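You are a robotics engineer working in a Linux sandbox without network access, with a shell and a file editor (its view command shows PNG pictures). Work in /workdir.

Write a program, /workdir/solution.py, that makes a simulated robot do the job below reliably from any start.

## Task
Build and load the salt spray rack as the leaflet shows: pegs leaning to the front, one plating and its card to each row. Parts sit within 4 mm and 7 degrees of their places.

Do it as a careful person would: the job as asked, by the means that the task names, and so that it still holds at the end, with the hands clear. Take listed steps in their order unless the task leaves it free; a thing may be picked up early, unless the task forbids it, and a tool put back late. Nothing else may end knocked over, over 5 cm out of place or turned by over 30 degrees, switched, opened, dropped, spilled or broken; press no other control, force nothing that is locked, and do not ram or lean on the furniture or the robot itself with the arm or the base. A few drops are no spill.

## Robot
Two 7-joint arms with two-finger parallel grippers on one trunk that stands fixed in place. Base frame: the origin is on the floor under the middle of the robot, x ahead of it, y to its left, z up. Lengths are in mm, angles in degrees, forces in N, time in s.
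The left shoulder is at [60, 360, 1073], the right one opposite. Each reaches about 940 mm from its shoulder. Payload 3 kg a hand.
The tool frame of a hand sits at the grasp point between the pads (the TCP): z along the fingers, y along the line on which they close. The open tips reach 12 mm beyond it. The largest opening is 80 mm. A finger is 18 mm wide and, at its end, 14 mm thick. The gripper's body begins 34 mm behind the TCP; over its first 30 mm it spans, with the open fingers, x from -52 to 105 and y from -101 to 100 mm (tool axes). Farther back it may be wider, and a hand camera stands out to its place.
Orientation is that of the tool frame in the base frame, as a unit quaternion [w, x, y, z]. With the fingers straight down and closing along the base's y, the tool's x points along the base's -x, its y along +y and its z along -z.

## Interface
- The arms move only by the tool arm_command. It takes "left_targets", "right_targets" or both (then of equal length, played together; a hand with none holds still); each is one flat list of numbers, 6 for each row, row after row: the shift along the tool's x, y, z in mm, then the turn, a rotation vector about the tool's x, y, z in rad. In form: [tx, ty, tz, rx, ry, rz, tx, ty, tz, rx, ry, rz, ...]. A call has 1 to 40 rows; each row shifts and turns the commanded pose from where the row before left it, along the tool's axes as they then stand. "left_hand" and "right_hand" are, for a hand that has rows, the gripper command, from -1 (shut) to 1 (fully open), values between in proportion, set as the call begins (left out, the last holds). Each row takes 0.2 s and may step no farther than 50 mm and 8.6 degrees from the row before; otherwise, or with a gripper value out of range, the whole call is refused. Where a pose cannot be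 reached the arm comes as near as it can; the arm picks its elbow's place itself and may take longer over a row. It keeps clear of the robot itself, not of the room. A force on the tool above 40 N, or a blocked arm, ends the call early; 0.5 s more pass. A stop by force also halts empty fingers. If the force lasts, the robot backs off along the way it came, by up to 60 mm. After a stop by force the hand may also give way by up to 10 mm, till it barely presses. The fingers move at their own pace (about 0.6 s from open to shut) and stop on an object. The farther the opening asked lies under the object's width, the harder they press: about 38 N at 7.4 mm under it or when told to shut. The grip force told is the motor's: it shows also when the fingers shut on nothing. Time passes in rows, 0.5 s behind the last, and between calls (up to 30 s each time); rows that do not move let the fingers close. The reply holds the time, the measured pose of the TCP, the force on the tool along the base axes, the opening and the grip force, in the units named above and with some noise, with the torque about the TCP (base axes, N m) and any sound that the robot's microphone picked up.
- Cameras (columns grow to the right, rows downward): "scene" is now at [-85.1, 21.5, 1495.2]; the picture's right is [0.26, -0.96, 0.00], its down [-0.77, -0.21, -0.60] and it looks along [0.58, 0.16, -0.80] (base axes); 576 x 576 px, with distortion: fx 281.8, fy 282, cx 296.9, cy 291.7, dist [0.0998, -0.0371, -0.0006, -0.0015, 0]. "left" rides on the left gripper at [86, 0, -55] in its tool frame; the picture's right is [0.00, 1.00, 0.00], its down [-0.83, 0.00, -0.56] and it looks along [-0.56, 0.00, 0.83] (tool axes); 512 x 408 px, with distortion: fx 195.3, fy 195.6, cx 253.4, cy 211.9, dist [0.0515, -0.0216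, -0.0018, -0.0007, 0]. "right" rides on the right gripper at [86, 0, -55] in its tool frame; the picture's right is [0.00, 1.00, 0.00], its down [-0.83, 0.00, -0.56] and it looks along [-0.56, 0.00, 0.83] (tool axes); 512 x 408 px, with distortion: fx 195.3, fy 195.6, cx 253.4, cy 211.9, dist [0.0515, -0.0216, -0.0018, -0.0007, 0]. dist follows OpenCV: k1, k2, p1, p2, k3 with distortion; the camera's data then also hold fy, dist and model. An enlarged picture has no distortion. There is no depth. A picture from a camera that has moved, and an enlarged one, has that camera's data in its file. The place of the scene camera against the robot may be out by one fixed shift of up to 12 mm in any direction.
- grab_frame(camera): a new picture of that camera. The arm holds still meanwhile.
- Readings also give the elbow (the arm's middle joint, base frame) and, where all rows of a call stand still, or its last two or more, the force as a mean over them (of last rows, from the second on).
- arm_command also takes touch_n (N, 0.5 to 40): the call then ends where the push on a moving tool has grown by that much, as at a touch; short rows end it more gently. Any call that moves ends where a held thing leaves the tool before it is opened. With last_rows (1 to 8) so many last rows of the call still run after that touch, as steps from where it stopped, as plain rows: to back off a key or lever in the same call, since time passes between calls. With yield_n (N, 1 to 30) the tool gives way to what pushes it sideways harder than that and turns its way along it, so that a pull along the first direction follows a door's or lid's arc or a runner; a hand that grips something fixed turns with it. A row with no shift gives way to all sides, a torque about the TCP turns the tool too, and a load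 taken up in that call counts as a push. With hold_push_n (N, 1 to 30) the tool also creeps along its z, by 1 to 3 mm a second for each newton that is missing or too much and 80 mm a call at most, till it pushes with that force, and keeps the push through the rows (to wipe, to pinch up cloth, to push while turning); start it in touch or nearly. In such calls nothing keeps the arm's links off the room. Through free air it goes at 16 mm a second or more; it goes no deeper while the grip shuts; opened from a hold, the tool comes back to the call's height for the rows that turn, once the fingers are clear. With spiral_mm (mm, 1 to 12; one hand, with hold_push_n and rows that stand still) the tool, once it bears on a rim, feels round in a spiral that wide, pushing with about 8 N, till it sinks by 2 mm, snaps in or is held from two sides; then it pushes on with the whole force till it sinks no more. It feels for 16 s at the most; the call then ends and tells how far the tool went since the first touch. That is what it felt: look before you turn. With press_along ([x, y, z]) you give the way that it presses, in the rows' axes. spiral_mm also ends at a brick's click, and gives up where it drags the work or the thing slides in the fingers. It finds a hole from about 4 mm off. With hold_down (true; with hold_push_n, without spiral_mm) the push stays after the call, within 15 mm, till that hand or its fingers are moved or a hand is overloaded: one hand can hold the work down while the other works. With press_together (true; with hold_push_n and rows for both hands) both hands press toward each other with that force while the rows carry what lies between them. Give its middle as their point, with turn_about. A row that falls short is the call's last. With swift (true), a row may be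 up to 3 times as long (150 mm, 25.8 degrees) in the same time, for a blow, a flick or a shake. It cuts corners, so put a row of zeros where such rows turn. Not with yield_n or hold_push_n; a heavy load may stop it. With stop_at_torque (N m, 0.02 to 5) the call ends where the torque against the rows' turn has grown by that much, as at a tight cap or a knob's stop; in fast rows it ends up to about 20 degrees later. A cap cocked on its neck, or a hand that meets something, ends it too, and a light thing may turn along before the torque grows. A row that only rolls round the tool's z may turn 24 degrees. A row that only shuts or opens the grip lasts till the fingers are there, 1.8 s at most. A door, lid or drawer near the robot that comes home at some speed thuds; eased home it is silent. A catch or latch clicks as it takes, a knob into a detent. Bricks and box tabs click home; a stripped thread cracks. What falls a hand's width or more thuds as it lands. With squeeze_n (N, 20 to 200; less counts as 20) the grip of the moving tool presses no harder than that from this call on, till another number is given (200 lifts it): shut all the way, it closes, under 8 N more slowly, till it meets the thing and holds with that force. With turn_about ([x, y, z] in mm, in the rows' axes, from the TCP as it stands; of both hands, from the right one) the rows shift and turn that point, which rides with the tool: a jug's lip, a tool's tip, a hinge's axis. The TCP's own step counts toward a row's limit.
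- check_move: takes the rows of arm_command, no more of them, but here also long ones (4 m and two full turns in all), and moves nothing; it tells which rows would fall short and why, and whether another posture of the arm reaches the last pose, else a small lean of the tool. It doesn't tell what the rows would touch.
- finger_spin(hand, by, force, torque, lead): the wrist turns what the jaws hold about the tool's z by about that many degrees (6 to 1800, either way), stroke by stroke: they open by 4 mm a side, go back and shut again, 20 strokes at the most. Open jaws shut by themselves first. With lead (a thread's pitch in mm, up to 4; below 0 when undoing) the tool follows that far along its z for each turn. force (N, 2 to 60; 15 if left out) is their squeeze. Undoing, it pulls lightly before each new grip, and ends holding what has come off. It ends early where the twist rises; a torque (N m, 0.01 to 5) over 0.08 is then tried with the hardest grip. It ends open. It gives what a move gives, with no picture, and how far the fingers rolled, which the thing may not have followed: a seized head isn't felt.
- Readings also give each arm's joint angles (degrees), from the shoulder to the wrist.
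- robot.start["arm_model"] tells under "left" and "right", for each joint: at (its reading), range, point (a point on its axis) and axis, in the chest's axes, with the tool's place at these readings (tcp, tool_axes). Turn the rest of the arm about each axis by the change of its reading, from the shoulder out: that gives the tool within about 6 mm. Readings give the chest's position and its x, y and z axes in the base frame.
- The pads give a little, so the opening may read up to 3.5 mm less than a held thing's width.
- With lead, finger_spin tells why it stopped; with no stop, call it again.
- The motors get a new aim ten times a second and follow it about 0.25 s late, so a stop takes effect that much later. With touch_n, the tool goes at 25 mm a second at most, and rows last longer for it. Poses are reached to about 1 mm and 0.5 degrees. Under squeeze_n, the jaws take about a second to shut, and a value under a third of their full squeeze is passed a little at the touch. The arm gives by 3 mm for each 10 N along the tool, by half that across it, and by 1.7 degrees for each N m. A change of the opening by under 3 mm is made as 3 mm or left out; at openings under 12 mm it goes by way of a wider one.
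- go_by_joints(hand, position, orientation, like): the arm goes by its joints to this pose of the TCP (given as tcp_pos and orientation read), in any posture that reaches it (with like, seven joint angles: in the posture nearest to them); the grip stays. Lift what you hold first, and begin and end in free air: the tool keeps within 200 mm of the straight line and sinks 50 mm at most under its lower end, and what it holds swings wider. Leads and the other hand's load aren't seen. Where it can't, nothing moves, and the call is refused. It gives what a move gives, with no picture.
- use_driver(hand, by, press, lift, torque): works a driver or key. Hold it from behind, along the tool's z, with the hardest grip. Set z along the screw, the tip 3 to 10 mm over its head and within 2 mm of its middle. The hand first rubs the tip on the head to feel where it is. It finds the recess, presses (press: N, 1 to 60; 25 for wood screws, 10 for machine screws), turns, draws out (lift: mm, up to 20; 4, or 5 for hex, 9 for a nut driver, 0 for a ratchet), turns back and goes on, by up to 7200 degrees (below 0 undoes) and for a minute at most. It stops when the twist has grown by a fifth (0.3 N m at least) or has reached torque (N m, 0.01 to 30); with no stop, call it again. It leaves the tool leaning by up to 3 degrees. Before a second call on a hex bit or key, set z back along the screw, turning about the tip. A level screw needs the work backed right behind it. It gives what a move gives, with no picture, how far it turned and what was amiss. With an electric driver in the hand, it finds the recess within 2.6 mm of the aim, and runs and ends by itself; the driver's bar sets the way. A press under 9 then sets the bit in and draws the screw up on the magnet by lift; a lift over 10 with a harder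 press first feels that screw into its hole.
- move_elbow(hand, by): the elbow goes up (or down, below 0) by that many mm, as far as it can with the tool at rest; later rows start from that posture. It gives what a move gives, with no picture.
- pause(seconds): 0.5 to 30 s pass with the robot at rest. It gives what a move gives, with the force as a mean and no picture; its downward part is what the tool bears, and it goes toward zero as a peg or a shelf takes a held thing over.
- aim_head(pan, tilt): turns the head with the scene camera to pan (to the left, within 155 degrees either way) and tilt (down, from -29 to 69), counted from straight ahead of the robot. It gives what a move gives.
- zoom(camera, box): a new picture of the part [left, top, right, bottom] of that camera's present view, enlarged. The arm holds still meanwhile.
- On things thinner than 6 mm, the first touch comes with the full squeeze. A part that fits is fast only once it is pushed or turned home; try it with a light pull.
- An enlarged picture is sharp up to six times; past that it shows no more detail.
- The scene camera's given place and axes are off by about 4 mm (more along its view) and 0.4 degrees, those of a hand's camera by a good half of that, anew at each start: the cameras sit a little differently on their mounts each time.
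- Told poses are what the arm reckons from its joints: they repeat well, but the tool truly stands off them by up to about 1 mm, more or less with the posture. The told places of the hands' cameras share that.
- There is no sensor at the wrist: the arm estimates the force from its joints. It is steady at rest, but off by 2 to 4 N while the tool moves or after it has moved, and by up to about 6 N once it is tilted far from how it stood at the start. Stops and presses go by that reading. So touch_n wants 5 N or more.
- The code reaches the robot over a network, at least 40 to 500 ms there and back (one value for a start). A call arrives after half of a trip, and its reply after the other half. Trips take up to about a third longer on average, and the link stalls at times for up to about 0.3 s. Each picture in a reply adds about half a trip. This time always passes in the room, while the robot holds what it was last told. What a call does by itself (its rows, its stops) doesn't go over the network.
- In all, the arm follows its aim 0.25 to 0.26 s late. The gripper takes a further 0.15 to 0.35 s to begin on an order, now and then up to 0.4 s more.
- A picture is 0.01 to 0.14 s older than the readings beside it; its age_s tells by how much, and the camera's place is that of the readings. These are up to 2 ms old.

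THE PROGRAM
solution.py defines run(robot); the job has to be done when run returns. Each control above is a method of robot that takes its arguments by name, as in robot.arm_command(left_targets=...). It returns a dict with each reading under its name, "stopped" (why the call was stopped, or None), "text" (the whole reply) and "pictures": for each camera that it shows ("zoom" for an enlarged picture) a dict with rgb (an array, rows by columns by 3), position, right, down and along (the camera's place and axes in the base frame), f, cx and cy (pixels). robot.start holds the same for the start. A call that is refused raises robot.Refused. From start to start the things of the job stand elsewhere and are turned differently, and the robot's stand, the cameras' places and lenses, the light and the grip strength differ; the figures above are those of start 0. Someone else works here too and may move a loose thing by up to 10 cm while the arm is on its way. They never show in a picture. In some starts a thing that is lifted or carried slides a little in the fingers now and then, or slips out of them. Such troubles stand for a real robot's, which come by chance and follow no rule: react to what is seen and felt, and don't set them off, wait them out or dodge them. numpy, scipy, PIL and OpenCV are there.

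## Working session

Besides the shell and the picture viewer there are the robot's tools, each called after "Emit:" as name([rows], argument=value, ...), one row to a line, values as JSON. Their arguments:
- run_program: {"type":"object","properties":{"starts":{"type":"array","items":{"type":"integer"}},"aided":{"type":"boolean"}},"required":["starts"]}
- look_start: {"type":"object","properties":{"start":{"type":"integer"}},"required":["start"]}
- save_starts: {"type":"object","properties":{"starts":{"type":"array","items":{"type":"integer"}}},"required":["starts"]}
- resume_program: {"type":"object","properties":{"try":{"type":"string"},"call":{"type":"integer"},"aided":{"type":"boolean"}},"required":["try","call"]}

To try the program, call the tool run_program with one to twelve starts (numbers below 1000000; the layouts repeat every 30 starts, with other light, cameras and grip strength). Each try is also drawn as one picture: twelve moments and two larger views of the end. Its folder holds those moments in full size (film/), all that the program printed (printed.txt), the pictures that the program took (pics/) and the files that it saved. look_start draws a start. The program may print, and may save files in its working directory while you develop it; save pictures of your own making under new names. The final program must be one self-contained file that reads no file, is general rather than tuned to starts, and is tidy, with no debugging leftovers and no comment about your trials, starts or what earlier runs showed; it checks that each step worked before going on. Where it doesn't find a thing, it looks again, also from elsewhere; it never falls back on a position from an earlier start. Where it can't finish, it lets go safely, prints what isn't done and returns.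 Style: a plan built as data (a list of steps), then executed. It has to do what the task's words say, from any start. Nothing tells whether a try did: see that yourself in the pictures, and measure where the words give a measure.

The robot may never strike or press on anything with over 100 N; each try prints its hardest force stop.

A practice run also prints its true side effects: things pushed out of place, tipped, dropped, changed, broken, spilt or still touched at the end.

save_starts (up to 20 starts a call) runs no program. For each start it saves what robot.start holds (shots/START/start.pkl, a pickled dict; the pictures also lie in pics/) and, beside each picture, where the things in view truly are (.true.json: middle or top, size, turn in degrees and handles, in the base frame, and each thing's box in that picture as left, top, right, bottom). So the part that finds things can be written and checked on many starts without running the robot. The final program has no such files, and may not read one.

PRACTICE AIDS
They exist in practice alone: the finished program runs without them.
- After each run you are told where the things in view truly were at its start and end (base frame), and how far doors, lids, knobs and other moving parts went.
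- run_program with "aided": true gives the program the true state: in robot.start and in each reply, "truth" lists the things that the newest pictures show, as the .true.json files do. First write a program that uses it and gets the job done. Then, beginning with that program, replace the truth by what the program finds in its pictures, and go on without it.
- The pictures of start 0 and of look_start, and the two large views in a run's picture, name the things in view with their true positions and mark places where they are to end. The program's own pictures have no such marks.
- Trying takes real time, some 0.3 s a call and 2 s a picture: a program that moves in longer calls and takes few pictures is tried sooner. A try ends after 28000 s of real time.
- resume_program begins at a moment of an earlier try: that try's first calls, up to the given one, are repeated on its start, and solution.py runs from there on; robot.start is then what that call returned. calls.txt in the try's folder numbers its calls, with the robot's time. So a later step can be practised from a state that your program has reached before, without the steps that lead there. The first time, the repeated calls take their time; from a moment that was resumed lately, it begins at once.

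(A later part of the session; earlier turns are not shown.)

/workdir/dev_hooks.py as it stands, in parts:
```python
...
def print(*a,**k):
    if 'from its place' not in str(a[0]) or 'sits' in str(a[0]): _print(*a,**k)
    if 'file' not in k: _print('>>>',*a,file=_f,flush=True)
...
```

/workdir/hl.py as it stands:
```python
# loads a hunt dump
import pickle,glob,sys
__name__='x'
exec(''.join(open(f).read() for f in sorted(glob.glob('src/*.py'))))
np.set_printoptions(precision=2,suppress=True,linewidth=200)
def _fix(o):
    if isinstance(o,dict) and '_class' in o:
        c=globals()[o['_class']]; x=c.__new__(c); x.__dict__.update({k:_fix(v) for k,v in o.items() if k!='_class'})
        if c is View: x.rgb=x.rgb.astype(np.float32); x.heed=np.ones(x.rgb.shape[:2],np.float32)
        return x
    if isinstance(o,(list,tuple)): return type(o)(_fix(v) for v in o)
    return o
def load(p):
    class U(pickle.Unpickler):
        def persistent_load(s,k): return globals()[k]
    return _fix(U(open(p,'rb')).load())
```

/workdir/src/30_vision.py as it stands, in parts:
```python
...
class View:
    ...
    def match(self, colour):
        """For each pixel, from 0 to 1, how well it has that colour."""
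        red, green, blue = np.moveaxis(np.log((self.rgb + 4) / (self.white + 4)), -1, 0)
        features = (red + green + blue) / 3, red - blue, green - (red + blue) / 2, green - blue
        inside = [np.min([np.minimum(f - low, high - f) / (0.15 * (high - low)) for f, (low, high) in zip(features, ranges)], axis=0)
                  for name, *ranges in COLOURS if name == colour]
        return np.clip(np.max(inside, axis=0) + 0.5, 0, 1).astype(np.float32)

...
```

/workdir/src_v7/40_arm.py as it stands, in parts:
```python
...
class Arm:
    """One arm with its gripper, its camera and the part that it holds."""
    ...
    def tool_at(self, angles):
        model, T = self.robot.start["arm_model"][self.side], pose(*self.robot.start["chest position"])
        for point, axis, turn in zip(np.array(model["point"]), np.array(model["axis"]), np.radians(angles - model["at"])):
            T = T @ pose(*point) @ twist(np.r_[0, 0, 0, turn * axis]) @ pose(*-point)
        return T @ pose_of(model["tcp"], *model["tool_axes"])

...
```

Emit:
run_program(starts=[58,59,208,209,210,211,212,213,214,215,216,217])

```text
start 58: the program ran to its end; ended at 699 s after 490 calls; force stops 1, the hardest at 40 N; side effects: none; picture: runs/039_start58/film.png
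truly, at the start (base frame, mm): grey rack base middle [437.0, 145.0, 761.0], turned -93.0 degrees; stepped rack end middle [283.0, 252.0, 790.0], turned -1.0 degrees; stepped rack end middle [289.0, 65.0, 790.0], turned 6.0 degrees; peg bar middle [429.0, 335.0, 768.0], turned -11.0 degrees; silver test nut middle [362.0, -117.0, 768.0], turned -88.0 degrees; silver test nut middle [312.0, -119.0, 768.0], turned -88.0 degrees; silver test nut middle [316.0, -215.0, 768.0], turned -88.0 degrees; silver test nut middle [412.0, -114.0, 768.0], turned -88.0 degrees; blue lot card middle [652.0, -238.0, 775.0], turned -81.0 degrees; peg bar middle [488.0, 427.0, 768.0], turned -3.0 degrees; gold test nut middle [416.0, -210.0, 768.0], turned -88.0 degrees; gold test nut middle [366.0, -213.0, 768.0], turned -88.0 degrees; gold test nut middle [464.0, -160.0, 768.0], turned -88.0 degrees; gold test nut middle [414.0, -162.0, 768.0], turned -88.0 degrees; red lot card middle [636.0, -140.0, 775.0], turned -81.0 degrees; peg bar middle [447.0, 493.0, 768.0], turned -3.0 degrees
truly, at the end (base frame, mm): grey rack base middle [437.0, 145.0, 761.0], turned -93.0 degrees; stepped rack end middle [443.0, 250.0, 800.0], turned -93.0 degrees; stepped rack end middle [432.0, 40.0, 800.0], turned -93.0 degrees; peg bar middle [488.0, 143.0, 846.0], turned -93.0 degrees; silver test nut middle [386.0, 186.0, 818.0], turned -93.0 degrees; silver test nut middle [384.0, 148.0, 818.0], turned -93.0 degrees; silver test nut middle [382.0, 110.0, 818.0], turned -93.0 degrees; silver test nut middle [388.0, 224.0, 818.0], turned -34.0 degrees; blue lot card middle [384.0, 71.0, 829.0], turned -93.0 degrees; peg bar middle [388.0, 148.0, 806.0], turned -93.0 degrees; gold test nut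 middle [434.0, 147.0, 839.0], turned -93.0 degrees; gold test nut middle [431.0, 109.0, 839.0], turned -93.0 degrees; gold test nut middle [437.0, 222.0, 838.0], turned -93.0 degrees; gold test nut middle [436.0, 185.0, 839.0], turned -94.0 degrees; red lot card middle [433.0, 69.0, 849.0], turned -93.0 degrees; peg bar middle [438.0, 146.0, 826.0], turned -93.0 degrees
blue card: the right arm fell short
The rack is built and loaded.
real 951 s

start 59: the program ran to its end; ended at 835 s after 544 calls; force stops 0; side effects: none; picture: runs/039_start59/film.png
truly, at the start (base frame, mm): grey rack base middle [533.0, 202.0, 761.0], turned -88.0 degrees; stepped rack end middle [393.0, 288.0, 790.0], turned 7.0 degrees; stepped rack end middle [402.0, 103.0, 790.0], turned -7.0 degrees; peg bar middle [511.0, 409.0, 768.0], turned -7.0 degrees; silver test nut middle [472.0, -34.0, 768.0], turned -92.0 degrees; silver test nut middle [422.0, -32.0, 768.0], turned -92.0 degrees; silver test nut middle [418.0, -128.0, 768.0], turned -92.0 degrees; silver test nut middle [522.0, -36.0, 768.0], turned -92.0 degrees; blue lot card middle [682.0, -195.0, 775.0], turned -81.0 degrees; peg bar middle [577.0, 486.0, 768.0], turned -3.0 degrees; gold test nut middle [518.0, -132.0, 768.0], turned -92.0 degrees; gold test nut middle [468.0, -130.0, 768.0], turned -92.0 degrees; gold test nut middle [570.0, -86.0, 768.0], turned -92.0 degrees; gold test nut middle [520.0, -84.0, 768.0], turned -92.0 degrees; red lot card middle [667.0, -96.0, 775.0], turned -81.0 degrees; peg bar middle [528.0, 558.0, 768.0], turned 175.0 degrees
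truly, at the end (base frame, mm): grey rack base middle [533.0, 202.0, 761.0], turned -88.0 degrees; stepped rack end middle [529.0, 307.0, 800.0], turned -88.0 degrees; stepped rack end middle [537.0, 97.0, 800.0], turned -88.0 degrees; peg bar middle [533.0, 203.0, 826.0], turned -88.0 degrees; silver test nut middle [477.0, 240.0, 818.0], turned -89.0 degrees; silver test nut middle [476.0, 277.0, 818.0], turned -89.0 degrees; silver test nut middle [480.0, 164.0, 819.0], turned -89.0 degrees; silver test nut middle [479.0, 202.0, 819.0], turned -88.0 degrees; blue lot card middle [485.0, 124.0, 829.0], turned -88.0 degrees; peg bar middle [483.0, 202.0, 806.0], turned -88.0 degrees; gold test nut middle [529.0, 204.0, 839.0], turned -88.0 degrees; gold test nut middle [531.0, 166.0, 839.0], turned -147.0 degrees; gold test nut middle [528.0, 242.0, 839.0], turned -88.0 degrees; gold test nut middle [526.0, 280.0, 838.0], turned -88.0 degrees; red lot card middle [536.0, 126.0, 849.0], turned -88.0 degrees; peg bar middle [583.0, 205.0, 846.0], turned -88.0 degrees
front bar: the part slipped out of the fingers
black nut 1: the part does not show where it was seen
gold nut 4: the part slipped out of the fingers
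The rack is built and loaded.
real 1077 s

start 208: the program ran to its end; ended at 610 s after 478 calls; force stops 0; side effects: none; picture: runs/039_start208/film.png
truly, at the start (base frame, mm): grey rack base middle [437.0, 145.0, 761.0], turned -93.0 degrees; stepped rack end middle [283.0, 252.0, 790.0], turned -1.0 degrees; stepped rack end middle [289.0, 65.0, 790.0], turned 6.0 degrees; peg bar middle [429.0, 335.0, 768.0], turned -11.0 degrees; silver test nut middle [362.0, -117.0, 768.0], turned -88.0 degrees; silver test nut middle [312.0, -119.0, 768.0], turned -88.0 degrees; silver test nut middle [316.0, -215.0, 768.0], turned -88.0 degrees; silver test nut middle [412.0, -114.0, 768.0], turned -88.0 degrees; blue lot card middle [652.0, -238.0, 775.0], turned -81.0 degrees; peg bar middle [488.0, 427.0, 768.0], turned -3.0 degrees; gold test nut middle [416.0, -210.0, 768.0], turned -88.0 degrees; gold test nut middle [366.0, -213.0, 768.0], turned -88.0 degrees; gold test nut middle [464.0, -160.0, 768.0], turned -88.0 degrees; gold test nut middle [414.0, -162.0, 768.0], turned -88.0 degrees; red lot card middle [636.0, -140.0, 775.0], turned -81.0 degrees; peg bar middle [447.0, 493.0, 768.0], turned -3.0 degrees
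truly, at the end (base frame, mm): grey rack base middle [437.0, 145.0, 761.0], turned -93.0 degrees; stepped rack end middle [443.0, 250.0, 800.0], turned -93.0 degrees; stepped rack end middle [432.0, 40.0, 800.0], turned -93.0 degrees; peg bar middle [488.0, 143.0, 846.0], turned -93.0 degrees; silver test nut middle [386.0, 187.0, 818.0], turned -93.0 degrees; silver test nut middle [384.0, 149.0, 818.0], turned -93.0 degrees; silver test nut middle [382.0, 111.0, 819.0], turned -93.0 degrees; silver test nut middle [388.0, 225.0, 818.0], turned -33.0 degrees; blue lot card middle [384.0, 71.0, 829.0], turned -93.0 degrees; peg bar middle [388.0, 148.0, 806.0], turned -93.0 degrees; gold test nut middle [434.0, 147.0, 839.0], turned -93.0 degrees; gold test nut middle [432.0, 109.0, 839.0], turned -93.0 degrees; gold test nut middle [438.0, 222.0, 838.0], turned -93.0 degrees; gold test nut middle [436.0, 184.0, 838.0], turned -93.0 degrees; red lot card middle [435.0, 68.0, 849.0], turned -93.0 degrees; peg bar middle [438.0, 146.0, 826.0], turned -93.0 degrees
The rack is built and loaded.
real 857 s

start 209: the program ran to its end; ended at 752 s after 491 calls; force stops 0; side effects: none; picture: runs/039_start209/film.png
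truly, at the start (base frame, mm): grey rack base middle [533.0, 202.0, 761.0], turned -88.0 degrees; stepped rack end middle [393.0, 288.0, 790.0], turned 7.0 degrees; stepped rack end middle [402.0, 103.0, 790.0], turned -7.0 degrees; peg bar middle [511.0, 409.0, 768.0], turned -7.0 degrees; silver test nut middle [472.0, -34.0, 768.0], turned -92.0 degrees; silver test nut middle [422.0, -32.0, 768.0], turned -92.0 degrees; silver test nut middle [418.0, -128.0, 768.0], turned -92.0 degrees; silver test nut middle [522.0, -36.0, 768.0], turned -92.0 degrees; blue lot card middle [682.0, -195.0, 775.0], turned -81.0 degrees; peg bar middle [578.0, 486.0, 768.0], turned -3.0 degrees; gold test nut middle [518.0, -132.0, 768.0], turned -92.0 degrees; gold test nut middle [468.0, -130.0, 768.0], turned -92.0 degrees; gold test nut middle [570.0, -86.0, 768.0], turned -92.0 degrees; gold test nut middle [520.0, -84.0, 768.0], turned -92.0 degrees; red lot card middle [667.0, -96.0, 775.0], turned -81.0 degrees; peg bar middle [528.0, 558.0, 768.0], turned 175.0 degrees
truly, at the end (base frame, mm): grey rack base middle [533.0, 202.0, 761.0], turned -88.0 degrees; stepped rack end middle [530.0, 307.0, 800.0], turned -88.0 degrees; stepped rack end middle [536.0, 97.0, 800.0], turned -88.0 degrees; peg bar middle [533.0, 203.0, 826.0], turned -88.0 degrees; silver test nut middle [476.0, 278.0, 818.0], turned -88.0 degrees; silver test nut middle [477.0, 239.0, 818.0], turned -88.0 degrees; silver test nut middle [480.0, 164.0, 819.0], turned -89.0 degrees; silver test nut middle [479.0, 202.0, 819.0], turned -88.0 degrees; blue lot card middle [485.0, 124.0, 829.0], turned -88.0 degrees; peg bar middle [483.0, 201.0, 806.0], turned -88.0 degrees; gold test nut middle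 [530.0, 166.0, 839.0], turned -88.0 degrees; gold test nut middle [529.0, 204.0, 839.0], turned -88.0 degrees; gold test nut middle [528.0, 242.0, 839.0], turned -88.0 degrees; gold test nut middle [526.0, 279.0, 838.0], turned -88.0 degrees; red lot card middle [536.0, 126.0, 849.0], turned -88.0 degrees; peg bar middle [583.0, 204.0, 846.0], turned -88.0 degrees
silver nut 3: the part does not show where it was seen
The rack is built and loaded.
real 936 s

start 210: the program ran to its end; ended at 783 s after 491 calls; force stops 0; side effects: none; picture: runs/039_start210/film.png
truly, at the start (base frame, mm): grey rack base middle [446.0, 163.0, 761.0], turned -86.0 degrees; stepped rack end middle [306.0, 242.0, 790.0], turned 5.0 degrees; stepped rack end middle [316.0, 68.0, 790.0], turned 6.0 degrees; peg bar middle [406.0, 355.0, 768.0], turned 1.0 degrees; silver test nut middle [382.0, -81.0, 768.0], turned -95.0 degrees; silver test nut middle [332.0, -77.0, 768.0], turned -95.0 degrees; silver test nut middle [324.0, -172.0, 768.0], turned -95.0 degrees; silver test nut middle [431.0, -85.0, 768.0], turned -95.0 degrees; blue lot card middle [599.0, -219.0, 775.0], turned -72.0 degrees; peg bar middle [471.0, 436.0, 768.0], turned 8.0 degrees; gold test nut middle [423.0, -181.0, 768.0], turned -95.0 degrees; gold test nut middle [374.0, -177.0, 768.0], turned -95.0 degrees; gold test nut middle [477.0, -137.0, 768.0], turned -95.0 degrees; gold test nut middle [427.0, -133.0, 768.0], turned -95.0 degrees; red lot card middle [568.0, -124.0, 775.0], turned -72.0 degrees; peg bar middle [372.0, 521.0, 768.0], turned 0.0 degrees
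truly, at the end (base frame, mm): grey rack base middle [446.0, 163.0, 761.0], turned -86.0 degrees; stepped rack end middle [439.0, 268.0, 800.0], turned -86.0 degrees; stepped rack end middle [453.0, 58.0, 800.0], turned -86.0 degrees; peg bar middle [495.0, 167.0, 846.0], turned -86.0 degrees; silver test nut middle [389.0, 196.0, 818.0], turned -86.0 degrees; silver test nut middle [392.0, 157.0, 819.0], turned -86.0 degrees; silver test nut middle [394.0, 120.0, 818.0], turned -85.0 degrees; silver test nut middle [387.0, 234.0, 818.0], turned -86.0 degrees; blue lot card middle [401.0, 81.0, 829.0], turned -86.0 degrees; peg bar middle [446.0, 163.0, 826.0], turned -86.0 degrees; gold test nut middle [441.0, 162.0, 838.0], turned -86.0 degrees; gold test nut middle [444.0, 125.0, 838.0], turned -86.0 degrees; gold test nut middle [436.0, 239.0, 838.0], turned -86.0 degrees; gold test nut middle [439.0, 201.0, 838.0], turned -86.0 degrees; red lot card middle [450.0, 86.0, 849.0], turned -86.0 degrees; peg bar middle [396.0, 158.0, 806.0], turned -86.0 degrees
gold nut 2: the part does not show where it was seen
The rack is built and loaded.
real 965 s

start 211: the program ran to its end; ended at 624 s after 489 calls; force stops 0; side effects: none; picture: runs/039_start211/film.png
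truly, at the start (base frame, mm): grey rack base middle [599.0, 284.0, 761.0], turned -85.0 degrees; stepped rack end middle [465.0, 341.0, 790.0], turned 5.0 degrees; stepped rack end middle [463.0, 166.0, 790.0], turned -4.0 degrees; peg bar middle [559.0, 471.0, 768.0], turned -1.0 degrees; silver test nut middle [536.0, -17.0, 768.0], turned -93.0 degrees; silver test nut middle [486.0, -15.0, 768.0], turned -93.0 degrees; silver test nut middle [481.0, -111.0, 768.0], turned -93.0 degrees; silver test nut middle [586.0, -20.0, 768.0], turned -93.0 degrees; blue lot card middle [759.0, -116.0, 775.0], turned -106.0 degrees; peg bar middle [612.0, 521.0, 768.0], turned 4.0 degrees; gold test nut middle [581.0, -116.0, 768.0], turned -93.0 degrees; gold test nut middle [531.0, -113.0, 768.0], turned -93.0 degrees; gold test nut middle [633.0, -70.0, 768.0], turned -93.0 degrees; gold test nut middle [583.0, -68.0, 768.0], turned -93.0 degrees; red lot card middle [786.0, -20.0, 775.0], turned -106.0 degrees; peg bar middle [553.0, 613.0, 768.0], turned -4.0 degrees
truly, at the end (base frame, mm): grey rack base middle [599.0, 284.0, 761.0], turned -85.0 degrees; stepped rack end middle [607.0, 179.0, 800.0], turned -85.0 degrees; stepped rack end middle [590.0, 389.0, 800.0], turned -85.0 degrees; peg bar middle [648.0, 289.0, 846.0], turned -85.0 degrees; silver test nut middle [542.0, 320.0, 819.0], turned -86.0 degrees; silver test nut middle [538.0, 357.0, 818.0], turned -85.0 degrees; silver test nut middle [547.0, 244.0, 819.0], turned -86.0 degrees; silver test nut middle [544.0, 282.0, 819.0], turned -85.0 degrees; blue lot card middle [554.0, 204.0, 829.0], turned -86.0 degrees; peg bar middle [599.0, 285.0, 826.0], turned -85.0 degrees; gold test nut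 middle [597.0, 248.0, 839.0], turned -85.0 degrees; gold test nut middle [591.0, 323.0, 839.0], turned -85.0 degrees; gold test nut middle [594.0, 286.0, 839.0], turned -85.0 degrees; gold test nut middle [588.0, 361.0, 838.0], turned -85.0 degrees; red lot card middle [605.0, 208.0, 849.0], turned -86.0 degrees; peg bar middle [548.0, 281.0, 806.0], turned -86.0 degrees
gold nut 3: the part does not show where it was seen
The rack is built and loaded.
real 823 s

start 212: the program ran to its end; ended at 699 s after 511 calls; force stops 0; side effects: none; picture: runs/039_start212/film.png
truly, at the start (base frame, mm): grey rack base middle [500.0, 180.0, 761.0], turned -89.0 degrees; stepped rack end middle [359.0, 280.0, 790.0], turned -7.0 degrees; stepped rack end middle [360.0, 98.0, 790.0], turned 8.0 degrees; peg bar middle [434.0, 422.0, 768.0], turned -1.0 degrees; silver test nut middle [436.0, -49.0, 768.0], turned -91.0 degrees; silver test nut middle [386.0, -49.0, 768.0], turned -91.0 degrees; silver test nut middle [385.0, -145.0, 768.0], turned -91.0 degrees; silver test nut middle [486.0, -50.0, 768.0], turned -91.0 degrees; blue lot card middle [685.0, -165.0, 775.0], turned -71.0 degrees; peg bar middle [577.0, 473.0, 768.0], turned -2.0 degrees; gold test nut middle [485.0, -146.0, 768.0], turned -91.0 degrees; gold test nut middle [435.0, -145.0, 768.0], turned -91.0 degrees; gold test nut middle [535.0, -99.0, 768.0], turned -91.0 degrees; gold test nut middle [485.0, -98.0, 768.0], turned -91.0 degrees; red lot card middle [652.0, -71.0, 775.0], turned -71.0 degrees; peg bar middle [576.0, 557.0, 768.0], turned -171.0 degrees
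truly, at the end (base frame, mm): grey rack base middle [500.0, 180.0, 761.0], turned -89.0 degrees; stepped rack end middle [498.0, 285.0, 800.0], turned -89.0 degrees; stepped rack end middle [503.0, 75.0, 800.0], turned -89.0 degrees; peg bar middle [451.0, 180.0, 806.0], turned -89.0 degrees; silver test nut middle [446.0, 181.0, 819.0], turned -89.0 degrees; silver test nut middle [446.0, 219.0, 819.0], turned -89.0 degrees; silver test nut middle [447.0, 143.0, 819.0], turned -88.0 degrees; silver test nut middle [444.0, 256.0, 818.0], turned -89.0 degrees; blue lot card middle [452.0, 103.0, 829.0], turned -88.0 degrees; peg bar middle [501.0, 181.0, 826.0], turned -89.0 degrees; gold test nut middle [498.0, 144.0, 839.0], turned -89.0 degrees; gold test nut middle [497.0, 182.0, 839.0], turned -89.0 degrees; gold test nut middle [496.0, 220.0, 839.0], turned -89.0 degrees; gold test nut middle [495.0, 257.0, 838.0], turned -89.0 degrees; red lot card middle [503.0, 104.0, 849.0], turned -89.0 degrees; peg bar middle [551.0, 182.0, 846.0], turned -89.0 degrees
red card: the part does not show where it was seen
The rack is built and loaded.
real 938 s

start 213: the program ran to its end; ended at 607 s after 480 calls; force stops 0; side effects: none; picture: runs/039_start213/film.png
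truly, at the start (base frame, mm): grey rack base middle [548.0, 104.0, 761.0], turned -92.0 degrees; stepped rack end middle [396.0, 181.0, 790.0], turned -14.0 degrees; stepped rack end middle [407.0, 1.0, 790.0], turned 4.0 degrees; peg bar middle [504.0, 299.0, 768.0], turned -3.0 degrees; silver test nut middle [460.0, -156.0, 768.0], turned -89.0 degrees; silver test nut middle [410.0, -157.0, 768.0], turned -89.0 degrees; silver test nut middle [412.0, -253.0, 768.0], turned -89.0 degrees; silver test nut middle [510.0, -155.0, 768.0], turned -89.0 degrees; blue lot card middle [744.0, -289.0, 775.0], turned -94.0 degrees; peg bar middle [532.0, 372.0, 768.0], turned -3.0 degrees; gold test nut middle [512.0, -251.0, 768.0], turned -89.0 degrees; gold test nut middle [462.0, -252.0, 768.0], turned -89.0 degrees; gold test nut middle [561.0, -202.0, 768.0], turned -89.0 degrees; gold test nut middle [511.0, -203.0, 768.0], turned -89.0 degrees; red lot card middle [751.0, -189.0, 775.0], turned -94.0 degrees; peg bar middle [513.0, 448.0, 768.0], turned -6.0 degrees
truly, at the end (base frame, mm): grey rack base middle [548.0, 104.0, 761.0], turned -92.0 degrees; stepped rack end middle [552.0, 210.0, 800.0], turned -92.0 degrees; stepped rack end middle [544.0, 0.0, 800.0], turned -92.0 degrees; peg bar middle [598.0, 103.0, 846.0], turned -92.0 degrees; silver test nut middle [496.0, 147.0, 819.0], turned -93.0 degrees; silver test nut middle [494.0, 109.0, 819.0], turned -92.0 degrees; silver test nut middle [493.0, 71.0, 819.0], turned -93.0 degrees; silver test nut middle [497.0, 185.0, 819.0], turned -93.0 degrees; blue lot card middle [495.0, 30.0, 829.0], turned -92.0 degrees; peg bar middle [498.0, 108.0, 806.0], turned -92.0 degrees; gold test nut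 middle [542.0, 68.0, 838.0], turned -93.0 degrees; gold test nut middle [544.0, 106.0, 839.0], turned -93.0 degrees; gold test nut middle [546.0, 144.0, 839.0], turned -93.0 degrees; gold test nut middle [547.0, 182.0, 838.0], turned -93.0 degrees; red lot card middle [544.0, 29.0, 849.0], turned -93.0 degrees; peg bar middle [548.0, 106.0, 826.0], turned -93.0 degrees
The rack is built and loaded.
real 866 s

start 214: the program ran to its end; ended at 765 s after 486 calls; force stops 0; side effects: none; picture: runs/039_start214/film.png
truly, at the start (base frame, mm): grey rack base middle [539.0, 204.0, 761.0], turned -85.0 degrees; stepped rack end middle [400.0, 289.0, 790.0], turned 6.0 degrees; stepped rack end middle [409.0, 109.0, 790.0], turned -3.0 degrees; peg bar middle [508.0, 412.0, 768.0], turned 4.0 degrees; silver test nut middle [472.0, -60.0, 768.0], turned -82.0 degrees; silver test nut middle [422.0, -66.0, 768.0], turned -82.0 degrees; silver test nut middle [435.0, -162.0, 768.0], turned -82.0 degrees; silver test nut middle [521.0, -53.0, 768.0], turned -82.0 degrees; blue lot card middle [706.0, -154.0, 775.0], turned -112.0 degrees; peg bar middle [513.0, 468.0, 768.0], turned -2.0 degrees; gold test nut middle [534.0, -148.0, 768.0], turned -82.0 degrees; gold test nut middle [485.0, -155.0, 768.0], turned -82.0 degrees; gold test nut middle [577.0, -94.0, 768.0], turned -82.0 degrees; gold test nut middle [528.0, -101.0, 768.0], turned -82.0 degrees; red lot card middle [743.0, -61.0, 775.0], turned -112.0 degrees; peg bar middle [580.0, 544.0, 768.0], turned 170.0 degrees
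truly, at the end (base frame, mm): grey rack base middle [539.0, 204.0, 761.0], turned -85.0 degrees; stepped rack end middle [531.0, 309.0, 800.0], turned -85.0 degrees; stepped rack end middle [548.0, 99.0, 800.0], turned -85.0 degrees; peg bar middle [540.0, 205.0, 826.0], turned -85.0 degrees; silver test nut middle [482.0, 239.0, 819.0], turned -85.0 degrees; silver test nut middle [485.0, 201.0, 818.0], turned -85.0 degrees; silver test nut middle [488.0, 163.0, 819.0], turned -85.0 degrees; silver test nut middle [479.0, 277.0, 819.0], turned -85.0 degrees; blue lot card middle [496.0, 123.0, 829.0], turned -85.0 degrees; peg bar middle [490.0, 201.0, 806.0], turned -85.0 degrees; gold test nut middle [535.0, 205.0, 839.0], turned -85.0 degrees; gold test nut middle [539.0, 168.0, 839.0], turned -85.0 degrees; gold test nut middle [529.0, 281.0, 838.0], turned -85.0 degrees; gold test nut middle [532.0, 243.0, 839.0], turned -85.0 degrees; red lot card middle [545.0, 128.0, 849.0], turned -85.0 degrees; peg bar middle [589.0, 209.0, 846.0], turned -85.0 degrees
left end: the part does not go home
The rack is built and loaded.
real 1001 s

start 215: the program ran to its end; ended at 859 s after 568 calls; force stops 0; side effects: none; picture: runs/039_start215/film.png
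truly, at the start (base frame, mm): grey rack base middle [442.0, 209.0, 761.0], turned -86.0 degrees; stepped rack end middle [286.0, 294.0, 790.0], turned 1.0 degrees; stepped rack end middle [308.0, 109.0, 790.0], turned -2.0 degrees; peg bar middle [409.0, 405.0, 768.0], turned -1.0 degrees; silver test nut middle [370.0, -55.0, 768.0], turned -86.0 degrees; silver test nut middle [320.0, -59.0, 768.0], turned -86.0 degrees; silver test nut middle [326.0, -154.0, 768.0], turned -86.0 degrees; silver test nut middle [419.0, -52.0, 768.0], turned -86.0 degrees; blue lot card middle [620.0, -164.0, 775.0], turned -103.0 degrees; peg bar middle [498.0, 462.0, 768.0], turned 1.0 degrees; gold test nut middle [425.0, -148.0, 768.0], turned -86.0 degrees; gold test nut middle [376.0, -151.0, 768.0], turned -86.0 degrees; gold test nut middle [472.0, -97.0, 768.0], turned -86.0 degrees; gold test nut middle [422.0, -100.0, 768.0], turned -86.0 degrees; red lot card middle [642.0, -66.0, 775.0], turned -103.0 degrees; peg bar middle [394.0, 514.0, 768.0], turned 177.0 degrees
truly, at the end (base frame, mm): grey rack base middle [442.0, 209.0, 761.0], turned -86.0 degrees; stepped rack end middle [435.0, 314.0, 800.0], turned -86.0 degrees; stepped rack end middle [450.0, 104.0, 800.0], turned -86.0 degrees; peg bar middle [492.0, 213.0, 846.0], turned -86.0 degrees; silver test nut middle [383.0, 280.0, 818.0], turned -86.0 degrees; silver test nut middle [388.0, 204.0, 818.0], turned -86.0 degrees; silver test nut middle [391.0, 166.0, 819.0], turned -86.0 degrees; silver test nut middle [385.0, 243.0, 818.0], turned -86.0 degrees; blue lot card middle [398.0, 127.0, 829.0], turned -87.0 degrees; peg bar middle [393.0, 205.0, 806.0], turned -86.0 degrees; gold test nut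 middle [438.0, 210.0, 839.0], turned -86.0 degrees; gold test nut middle [441.0, 172.0, 839.0], turned -86.0 degrees; gold test nut middle [433.0, 285.0, 838.0], turned -27.0 degrees; gold test nut middle [435.0, 247.0, 838.0], turned -86.0 degrees; red lot card middle [448.0, 132.0, 849.0], turned -87.0 degrees; peg bar middle [443.0, 209.0, 826.0], turned -86.0 degrees
left end: the part slipped out of the fingers
silver nut 3: the part does not show where it was seen
The rack is built and loaded.
real 1074 s

start 216: the program ran to its end; ended at 689 s after 452 calls; force stops 0; side effects: none; picture: runs/039_start216/film.png
truly, at the start (base frame, mm): grey rack base middle [484.0, 117.0, 761.0], turned -93.0 degrees; stepped rack end middle [326.0, 236.0, 790.0], turned 0.0 degrees; stepped rack end middle [347.0, 68.0, 790.0], turned -2.0 degrees; peg bar middle [480.0, 331.0, 768.0], turned -7.0 degrees; silver test nut middle [443.0, -105.0, 768.0], turned -90.0 degrees; silver test nut middle [393.0, -105.0, 768.0], turned -90.0 degrees; silver test nut middle [393.0, -201.0, 768.0], turned -90.0 degrees; silver test nut middle [493.0, -105.0, 768.0], turned -90.0 degrees; blue lot card middle [624.0, -231.0, 775.0], turned -88.0 degrees; peg bar middle [436.0, 407.0, 768.0], turned -9.0 degrees; gold test nut middle [493.0, -201.0, 768.0], turned -90.0 degrees; gold test nut middle [443.0, -201.0, 768.0], turned -90.0 degrees; gold test nut middle [543.0, -153.0, 768.0], turned -90.0 degrees; gold test nut middle [493.0, -153.0, 768.0], turned -90.0 degrees; red lot card middle [621.0, -131.0, 775.0], turned -88.0 degrees; peg bar middle [553.0, 514.0, 768.0], turned 178.0 degrees
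truly, at the end (base frame, mm): grey rack base middle [484.0, 117.0, 761.0], turned -93.0 degrees; stepped rack end middle [489.0, 222.0, 800.0], turned -93.0 degrees; stepped rack end middle [479.0, 12.0, 800.0], turned -93.0 degrees; peg bar middle [485.0, 117.0, 826.0], turned -93.0 degrees; silver test nut middle [434.0, 196.0, 818.0], turned -93.0 degrees; silver test nut middle [432.0, 158.0, 819.0], turned -93.0 degrees; silver test nut middle [428.0, 82.0, 818.0], turned -93.0 degrees; silver test nut middle [430.0, 120.0, 818.0], turned -93.0 degrees; blue lot card middle [430.0, 42.0, 829.0], turned -93.0 degrees; peg bar middle [434.0, 120.0, 806.0], turned -93.0 degrees; gold test nut middle [479.0, 80.0, 839.0], turned -93.0 degrees; gold test nut middle [480.0, 118.0, 839.0], turned -93.0 degrees; gold test nut middle [482.0, 156.0, 839.0], turned -93.0 degrees; gold test nut middle [484.0, 194.0, 838.0], turned -93.0 degrees; red lot card middle [481.0, 40.0, 849.0], turned -93.0 degrees; peg bar middle [535.0, 115.0, 846.0], turned -93.0 degrees
The rack is built and loaded.
real 895 s

start 217: the program ran to its end; ended at 667 s after 488 calls; force stops 0; side effects: none; picture: runs/039_start217/film.png
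truly, at the start (base frame, mm): grey rack base middle [457.0, 261.0, 761.0], turned -91.0 degrees; stepped rack end middle [317.0, 380.0, 790.0], turned 3.0 degrees; stepped rack end middle [311.0, 186.0, 790.0], turned -13.0 degrees; peg bar middle [397.0, 507.0, 768.0], turned 3.0 degrees; silver test nut middle [381.0, 34.0, 768.0], turned -93.0 degrees; silver test nut middle [331.0, 37.0, 768.0], turned -93.0 degrees; silver test nut middle [327.0, -59.0, 768.0], turned -93.0 degrees; silver test nut middle [431.0, 32.0, 768.0], turned -93.0 degrees; blue lot card middle [614.0, -80.0, 775.0], turned -70.0 degrees; peg bar middle [422.0, 578.0, 768.0], turned -1.0 degrees; gold test nut middle [427.0, -64.0, 768.0], turned -93.0 degrees; gold test nut middle [377.0, -62.0, 768.0], turned -93.0 degrees; gold test nut middle [479.0, -18.0, 768.0], turned -93.0 degrees; gold test nut middle [429.0, -16.0, 768.0], turned -93.0 degrees; red lot card middle [581.0, 14.0, 775.0], turned -70.0 degrees; peg bar middle [522.0, 634.0, 768.0], turned 1.0 degrees
truly, at the end (base frame, mm): grey rack base middle [457.0, 261.0, 761.0], turned -91.0 degrees; stepped rack end middle [460.0, 366.0, 800.0], turned -91.0 degrees; stepped rack end middle [454.0, 156.0, 800.0], turned -92.0 degrees; peg bar middle [407.0, 263.0, 806.0], turned -92.0 degrees; silver test nut middle [403.0, 263.0, 818.0], turned -92.0 degrees; silver test nut middle [404.0, 301.0, 818.0], turned -92.0 degrees; silver test nut middle [402.0, 226.0, 819.0], turned -91.0 degrees; silver test nut middle [405.0, 339.0, 818.0], turned -91.0 degrees; blue lot card middle [405.0, 185.0, 829.0], turned -91.0 degrees; peg bar middle [457.0, 261.0, 826.0], turned -92.0 degrees; gold test nut middle [452.0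, 262.0, 838.0], turned -91.0 degrees; gold test nut middle [451.0, 224.0, 838.0], turned -91.0 degrees; gold test nut middle [454.0, 337.0, 838.0], turned -92.0 degrees; gold test nut middle [453.0, 299.0, 838.0], turned -91.0 degrees; red lot card middle [455.0, 183.0, 849.0], turned -92.0 degrees; peg bar middle [507.0, 261.0, 846.0], turned -92.0 degrees
silver nut 4: the part does not show where it was seen
The rack is built and loaded.
real 900 s
```

```bash
cd /workdir; ls runs/039_start213 | grep -v -E '^[fh][0-9]'; for r in 029 037 039; do echo -n "$r: "; grep -h -E '>>> (front|middle|back) bar: [0-9]' runs/${r}_*/log.txt | awk '{printf "%s ",$4}'; echo; done; grep -n -E 'passed its limit' runs/039_start58/log.txt | cut -c1-60; n=$(grep -n 'fell short' runs/039_start58/log.txt | head -1 | cut -d: -f1); sed -n "$((n-14)),$((n+3))p" runs/039_start58/log.txt | grep -v -E 'check_hold|colour|costs' | cut -c1-230; n=$(grep -n 'front bar: [0-9]' runs/039_start213/log.txt | head -1 | cut -d: -f1);  sed -n "$((n-24)),$((n))p" runs/039_start213/log.txt | sed -E 's/ q \[.*//' | cut -c1-150
```

```text
calls.txt
clutter.png
film
film.png
log.txt
pics
printed.txt
solution.py
029: 1.0 0.6 0.6 0.8 1.2 1.3 1.0 1.0 0.4 1.2 1.2 0.9 0.9 1.0 0.9 0.9 0.7 0.8 1.0 1.0 0.8 0.9 1.0 0.3 0.9 0.4 0.4 1.0 1.1 1.1 0.8 0.6 0.6 1.1 1.2 1.2 
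037: 0.3 0.9 0.5 0.8 0.9 1.0 0.8 1.3 1.0 0.7 0.7 0.6 0.8 1.2 0.2 0.9 0.7 0.9 1.0 1.0 0.4 0.9 0.9 0.8 0.6 0.5 0.1 0.8 0.6 0.2 0.7 1.0 0.6 0.6 0.8 1.2 
039: 0.6 0.7 0.8 0.5 0.9 0.7 1.3 1.0 0.6 1.0 0.6 0.6 1.0 1.4 0.6 0.7 0.9 0.9 0.4 0.2 0.3 1.1 0.5 0.7 0.7 0.8 0.2 0.9 0.6 0.7 0.9 0.8 1.2 0.7 1.1 0.4 
676:638s r unwind [ 681.7 -378.7 1094.8] elbow [289.1, -435.
>>> red card: 1.3 mm and 0.9 degrees from its place
   stand_shift None 0.0s
   to_seat right [ 650.5 -231.1  795.  -153.8   45.   180. ] tilt 45 w 24.0 cramp 0.0 -> [ 383.3   71.3  849.   176.9   45.  -180. ] tilt 45 w 24.0 cramp 4.6 1.5s
620s r seize/travel/go 13 [ 651.5 -231.1  858.8] err [ 0.2 -0.4  1.5 -0.2  0.5 -0.2] w 30.4 0.0 F [0.1, -0.4, 0.5] q [6, 32, -3, 133, -34, -32, 14] 
  fit#314 sight card [-0.3 -1.1 -0.1  0.  -0.   3.1] sup 1.00 f 626
624s r take/seize/feel 13 [ 650.5 -231.4  795.7] err [-1.   0.6 -0.2  0.1 -0.4  0.2] w 30.4 0.0 F [1.3, -1.0, 0.6] q [-26, 49, 35, 132, -2, -33, -37] 
  fit#315 sight card [-0.2  0.5  0.2  0.   0.   0.1] sup 1.00 f 662
625s r take/seize/grip 1 [ 650.4 -231.2  795.8] err [-0.1  0.2 -0.1 -0.1  0.1 -0.1] w 23.6 19.7 F [1.5, -0.7, 0.0] q [-26, 49, 35, 132, -2, -33, -37] 
627s r take/lift/go 4 [ 635.  -231.3  820.1] err [-4.4 -9.6 19.7 -0.   0.  -0. ] w 23.6 19.2 F [1.1, 0.0, 0.5] q [-28, 44, 37, 137, -2, -33, -35] 
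628s r take/lift/go 2 [ 628.9 -231.   824.6] err [-4.  -6.3 12.8 -0.1  0.3  0.1] w 23.6 18.5 F [0.8, -0.3, 0.8] q [-28, 42, 37, 138, -2, -33, -35] 
>>> blue card: the right arm fell short
630s r see_through/recover/feel 3 [ 629.1 -231.5  864.4] err [ 0.2 -0.5  0.1 -0.   0.  -0. ] w 23.6 19.2 F [0.2, 0.0, 0.0] q [-31, 36, 40, 141, -2, -29, -32] 
633s r park/new/unwind 8 [ 469.3 -233.1 1109.9] err [ 1.1 -1.1 -0.9 -0.2  0.   0.1] w 23.4 18.3 F [1.9, -0.7, 0.7] q [-133, 44, 140, 164, -46, 13, 17] 
638s r unwind [ 681.7 -378.7 1094.8] elbow [289.1, -435.0, 1293.0] [139.0, -442.0, 1379.3] q [-92, 14, 91, 127, -33, 20, 14] stopped (right hand): the force on the tool passed its limit at 40 N (the readings are from after the sto
  fit#41 sight bar [ 0.4 -0.4 -0.2  0.   0.   0. ] sup 0.96 f 184
  colour white 0.90
146s l take/seize/grip 1 [542.  370.2 766. ] err [ 0.  -0.  -0.1  0.   0.   0. ] w 23.8 21.3 F [1.8, 0.1, 0.3]
148s l take/lift/go 2 [541.8 370.8 800.7] err [0.2 0.3 0.3 0.  0.  0. ] w 23.8 21.2 F [0.9, -2.3, -1.8]
152s l insert/travel/go 18 [496.8  96.6 852.1] err [-0.7 -1.   0.8 -0.2  0.3 -0. ] w 23.8 21.6 F [0.6, -1.3, -1.1]
  fit#42 check_hold bar [-0.  -0.1  0.1 -0.1 -0.   0. ] sup 0.90 f 184
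  fit#43 check_hold bar [-0.  -0.1  0.4 -0.   0.1  0. ] sup 0.92 f 184
  fit#44 check_hold bar [-0.  -0.2  0.3 -0.3  0.1  0. ] sup 0.92 f 184
  fit#45 check_hold bar [-0.1 -0.1  0.4 -0.   0.1  0. ] sup 0.92 f 184
  fit#46 check_hold bar [-0.1 -0.2  0.3 -0.3  0.1  0. ] sup 0.91 f 184
  fit#47 aim base [-1.  -0.2  0.3 -0.  -0.1 -0.1] sup 0.92 f 184
155s l see_through/insert/feel 7 [496.9  97.5 823.2] err [ 0.4 -0.1  0.1 -0.1 -0.2  0.2] w 23.8 21.1 F [0.3, -1.7, -0.7]
  fit#48 check_hold bar [-0.  -0.1  0.1 -0.   0.   0. ] sup 0.92 f 184
  fit#49 check_hold bar [-0.  -0.   0.3 -0.   0.2  0. ] sup 0.92 f 184
  fit#50 check_hold bar [-0.  -0.   0.3 -0.2  0.2  0. ] sup 0.91 f 184
  fit#51 check_hold bar [-0.  -0.   0.3 -0.   0.2  0. ] sup 0.92 f 184
  fit#52 check_hold bar [-0.  -0.   0.3 -0.2  0.2  0. ] sup 0.91 f 184
  fit#53 aim base [ 0.3  0.1 -0.   0.1 -0.  -0. ] sup 0.92 f 184
158s l see_through/insert/feel 9 [497.7  97.1 803.9] err [-0.1  0.4 -1.9 -0.1 -0.   0.1] w 23.8 21.0 F [0.2, -0.9, 1.6]
160s l insert/release/grip 1 [497.7  97.2 803.9] err [ 0.1 -0.   0.  -0.  -0.  -0. ] w 29.6 0.0 F [1.2, -1.3, -1.0]
161s l insert/release/go 3 [497.4  97.1 852. ] err [-0.1 -0.3  1.9  0.4  0.2  0. ] w 29.6 0.1 F [2.0, -2.3, -0.9]
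  fit#54 measure base [ 0.1 -0.   0.2 -0.1  0.1 -0. ] sup 0.93 f 184
  fit#55 measure bar [ 0.4  0.1  0.6  0.2 -0.  -0.1] sup 0.93 f 184
  colour white 0.97
>>> front bar: 0.7 mm and 0.3 degrees from its place
```

```bash
cd /workdir && grep -n -i 'go_by_joints' -A0 runs/039_start58/calls.txt | cut -c1-420 | head; n=$(grep -n 'fell short' runs/039_start58/log.txt | head -1 | cut -d: -f1); sed -n "$((n+3)),$((n+6))p" runs/039_start58/log.txt | cut -c1-200; python3 - <<'E'
import pickle,numpy as np,re,glob
s=pickle.load(open('shots/900/start.pkl','rb')); print(s['arm_model']['right']['range'])
q=[]
for f in glob.glob('runs/03[79]_*/log.txt'):
    for l in open(f):
        m=re.match(r'\d+s ([lr]) (\S+) \d+ .* q \[(.*?)\]',l)
        if m and m[2].endswith(('seize/feel','insert/feel')): q.append([int(v) for v in m[3].split(',')])
q=np.array(q); print(len(q)); print(np.percentile(q,[0,0.5,2,10,50,90,98,100],axis=0).round())
E
grep -l unwind runs/0{29,37,39}_*/log.txt
```

```text
441:441 634.7 s go_by_joints
442:442 637.5 s go_by_joints
--
460:460 662.5 s go_by_joints
638s r unwind [ 681.7 -378.7 1094.8] elbow [289.1, -435.0, 1293.0] [139.0, -442.0, 1379.3] q [-92, 14, 91, 127, -33, 20, 14] stopped (right hand): the force on the tool passed its limit at 40 N (the r
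639s r raise_elbow [ 681.6 -378.1 1094.5] elbow [139.0, -442.0, 1379.3] [139.0, -415.8, 1384.8] q [-93, 10, 91, 128, -22, 18, 7] 
644s r overlook/travel/go 16 [ 415.8  146.1 1097.1] err [ 1.6  0.3 -1.4  0.1  0.3 -0. ] w 23.4 18.8 F [2.8, -1.9, 0.9] q [-89, -15, 140, 100, 10, 70, 48] 
  fit#316 find_rack base [-0.4 -0.3  0.2  0.  -0.1  0.1] sup 0.79 f 276
[[-164.0, 164.0], [-99.0, 99.0], [-164.0, 164.0], [6.0, 174.0], [-164.0, 164.0], [-33.0, 179.0], [-209.0, 119.0]]
1495
[[-102.  -54.  -85.   68. -116.  -33. -184.]
 [ -73.  -17.  -47.   69.  -75.  -18. -164.]
 [ -28.   -5.  -30.   76.  -66.    0. -139.]
 [  -2.    3.  -13.   94.  -43.    6.  -78.]
 [  23.   20.    6.  134.  -18.   23.  -30.]
 [  49.   47.   21.  158.    3.   43.   50.]
 [  76.   55.   36.  164.   27.   51.   78.]
 [ 124.   65.  142.  173.  121.   60.  115.]]
runs/029_start54/log.txt
runs/037_start125/log.txt
runs/039_start208/log.txt
runs/039_start212/log.txt
runs/039_start215/log.txt
runs/039_start58/log.txt
```

```bash
cd /workdir && cat > t16.py <<'E'
import re
exec(open('hl.py').read())
class Fake:
    def __init__(s,n): s.start=pickle.load(open(f'shots/{n}/start.pkl','rb'))
R=Fake(900); A={s[0]:Arm(R,s) for s in('left','right')}
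for f in sorted(glob.glob('runs/03[1789]_*/log.txt')+glob.glob('runs/029_*/log.txt')):
    L=open(f).read().split('\n')
    for i,l in enumerate(L):
        m=re.match(r'\d+s ([lr]) \S*/unwind \d+ .* q \[(.*?)\]',l)
        if m and 'start58' not in f or m and '039' in f:
            a=A[m[1]]; q=np.array([float(v) for v in m[2].split(',')])
            P=np.array([a.tool_at(x)[:3,3] for x in np.linspace(q,a.PLAIN,15)])
            st=np.linspace(q,a.PLAIN,7); st[:,1],st[:,3]=-35*np.cos(np.radians(st[:,2])),132
            S=np.array([a.tool_at(x)[:3,3] for x in [(q+st[0])/2,*st]])
            print(f[5:18],m[1],q.astype(int),'direct x %d z %d'%(P[:,0].max(),P[:,2].min()),'stages x %d z %d'%(S[:,0].max(),S[:,2].min()),'STOP' if 'stopped' in L[i+1] else '')
E
python3 t16.py | head -40
```

```text
029_start54/l r [  31  -29    4  153  -54   28 -102] direct x 524 z 1108 stages x 543 z 1234 
031_start13/l l [ 150   60 -120  156   71   32  -28] direct x 498 z 833 stages x 597 z 1028 
031_start13/l r [130  50 -83 111 -13  31  82] direct x 644 z 955 stages x 576 z 1026 
031_start57/l r [ 69 -18 -23 140 -65  41 -89] direct x 553 z 1107 stages x 545 z 1202 
031_start57/l l [ 137   52 -122  138 -139  -21    2] direct x 606 z 941 stages x 646 z 1028 
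031_start57/l l [ 137   52 -122  138 -139  -21    2] direct x 606 z 941 stages x 646 z 1028 
031_start57/l l [ 137   52 -122  138 -139  -21    2] direct x 606 z 941 stages x 646 z 1028 
031_start57/l l [ 137   52 -122  138 -139  -21    2] direct x 606 z 941 stages x 646 z 1028 
031_start57/l l [ 137   52 -122  138 -139  -21    2] direct x 606 z 941 stages x 646 z 1028 
031_start57/l l [ 137   52 -122  138 -139  -21    2] direct x 606 z 941 stages x 646 z 1028 
031_start57/l l [ 137   52 -122  138 -139  -21    2] direct x 606 z 941 stages x 646 z 1028 
031_start57/l l [ 137   52 -122  138 -139  -21    2] direct x 606 z 941 stages x 646 z 1028 
031_start57/l l [ 137   52 -122  138 -139  -21    2] direct x 606 z 941 stages x 646 z 1028 
031_start57/l l [ 137   52 -122  138 -139  -21    2] direct x 606 z 941 stages x 646 z 1028 
031_start57/l l [ 137   52 -122  138 -139  -21    2] direct x 606 z 941 stages x 646 z 1028 
031_start57/l l [ 137   52 -122  138 -139  -21    2] direct x 606 z 941 stages x 646 z 1028 
031_start57/l l [ 137   52 -122  138 -139  -21    2] direct x 606 z 941 stages x 646 z 1028 
037_start125/ l [-112   37  134  136  -34   77   13] direct x 473 z 932 stages x 492 z 979 
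037_start125/ l [ 164   51 -124  158   29   21   20] direct x 489 z 852 stages x 599 z 1016 
038_start13/l l [-99  55 130 155 -87  54  78] direct x 477 z 854 stages x 608 z 1024 
038_start20/l l [ 89 -51 -60 135 -32  70 -48] direct x 489 z 1112 stages x 509 z 1035 
038_start20/l r [-78   7 120 117  -6  67 -45] direct x 555 z 1038 stages x 502 z 976 
038_start20/l r [  34  -31   -7  155  -59   25 -106] direct x 523 z 1109 stages x 550 z 1234 
038_start20/l r [ 20  -4  35 128 -74  49 -69] direct x 585 z 1108 stages x 528 z 1201 
038_start5/lo r [134 -15 -58 126 -57  88 -54] direct x 499 z 1104 stages x 478 z 1073 
038_start5/lo r [  35  -36   11  157  -47   34 -100] direct x 496 z 1111 stages x 531 z 1227 
038_start5/lo r [ -16   60   99  121 -117   94  104] direct x 556 z 922 stages x 536 z 1175 
038_start5/lo l [ 54 -35 -14 158 -90  44 -72] direct x 502 z 1107 stages x 546 z 1229 
038_start5/lo r [ 70 -27  -5 148 -58  47 -86] direct x 506 z 1114 stages x 511 z 1221 
038_start5/lo l [ 163   80 -116  160   57   44    7] direct x 442 z 798 stages x 557 z 1008 
038_start57/l r [  32  -16    9  141  -56   28 -105] direct x 567 z 1108 stages x 541 z 1234 
038_start57/l l [  85   28 -143  132   18   71  -27] direct x 344 z 958 stages x 349 z 971 
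038_start57/l l [  86   28 -144  132   18   72  -26] direct x 343 z 958 stages x 349 z 972 
038_start57/l r [ -14   53   94  118 -116   85  105] direct x 584 z 946 stages x 545 z 1163 
038_start59/l r [ 137   62  -92  124   32   22 -142] direct x 608 z 879 stages x 591 z 1045 
038_start59/l r [ 37   4  21 119 -76  48 -73] direct x 616 z 1113 stages x 518 z 1234 
039_start208/ r [ 148   39 -102  126   21   44   40] direct x 556 z 938 stages x 549 z 993 
039_start212/ l [ 39 -25  -4 149 -60  31 -97] direct x 536 z 1109 stages x 542 z 1234 
039_start215/ r [-54  -8 112 107   0  83 -32] direct x 541 z 1099 stages x 475 z 972 
039_start215/ r [141  48 -94 121  28  36  34] direct x 588 z 926 stages x 561 z 1014 
```

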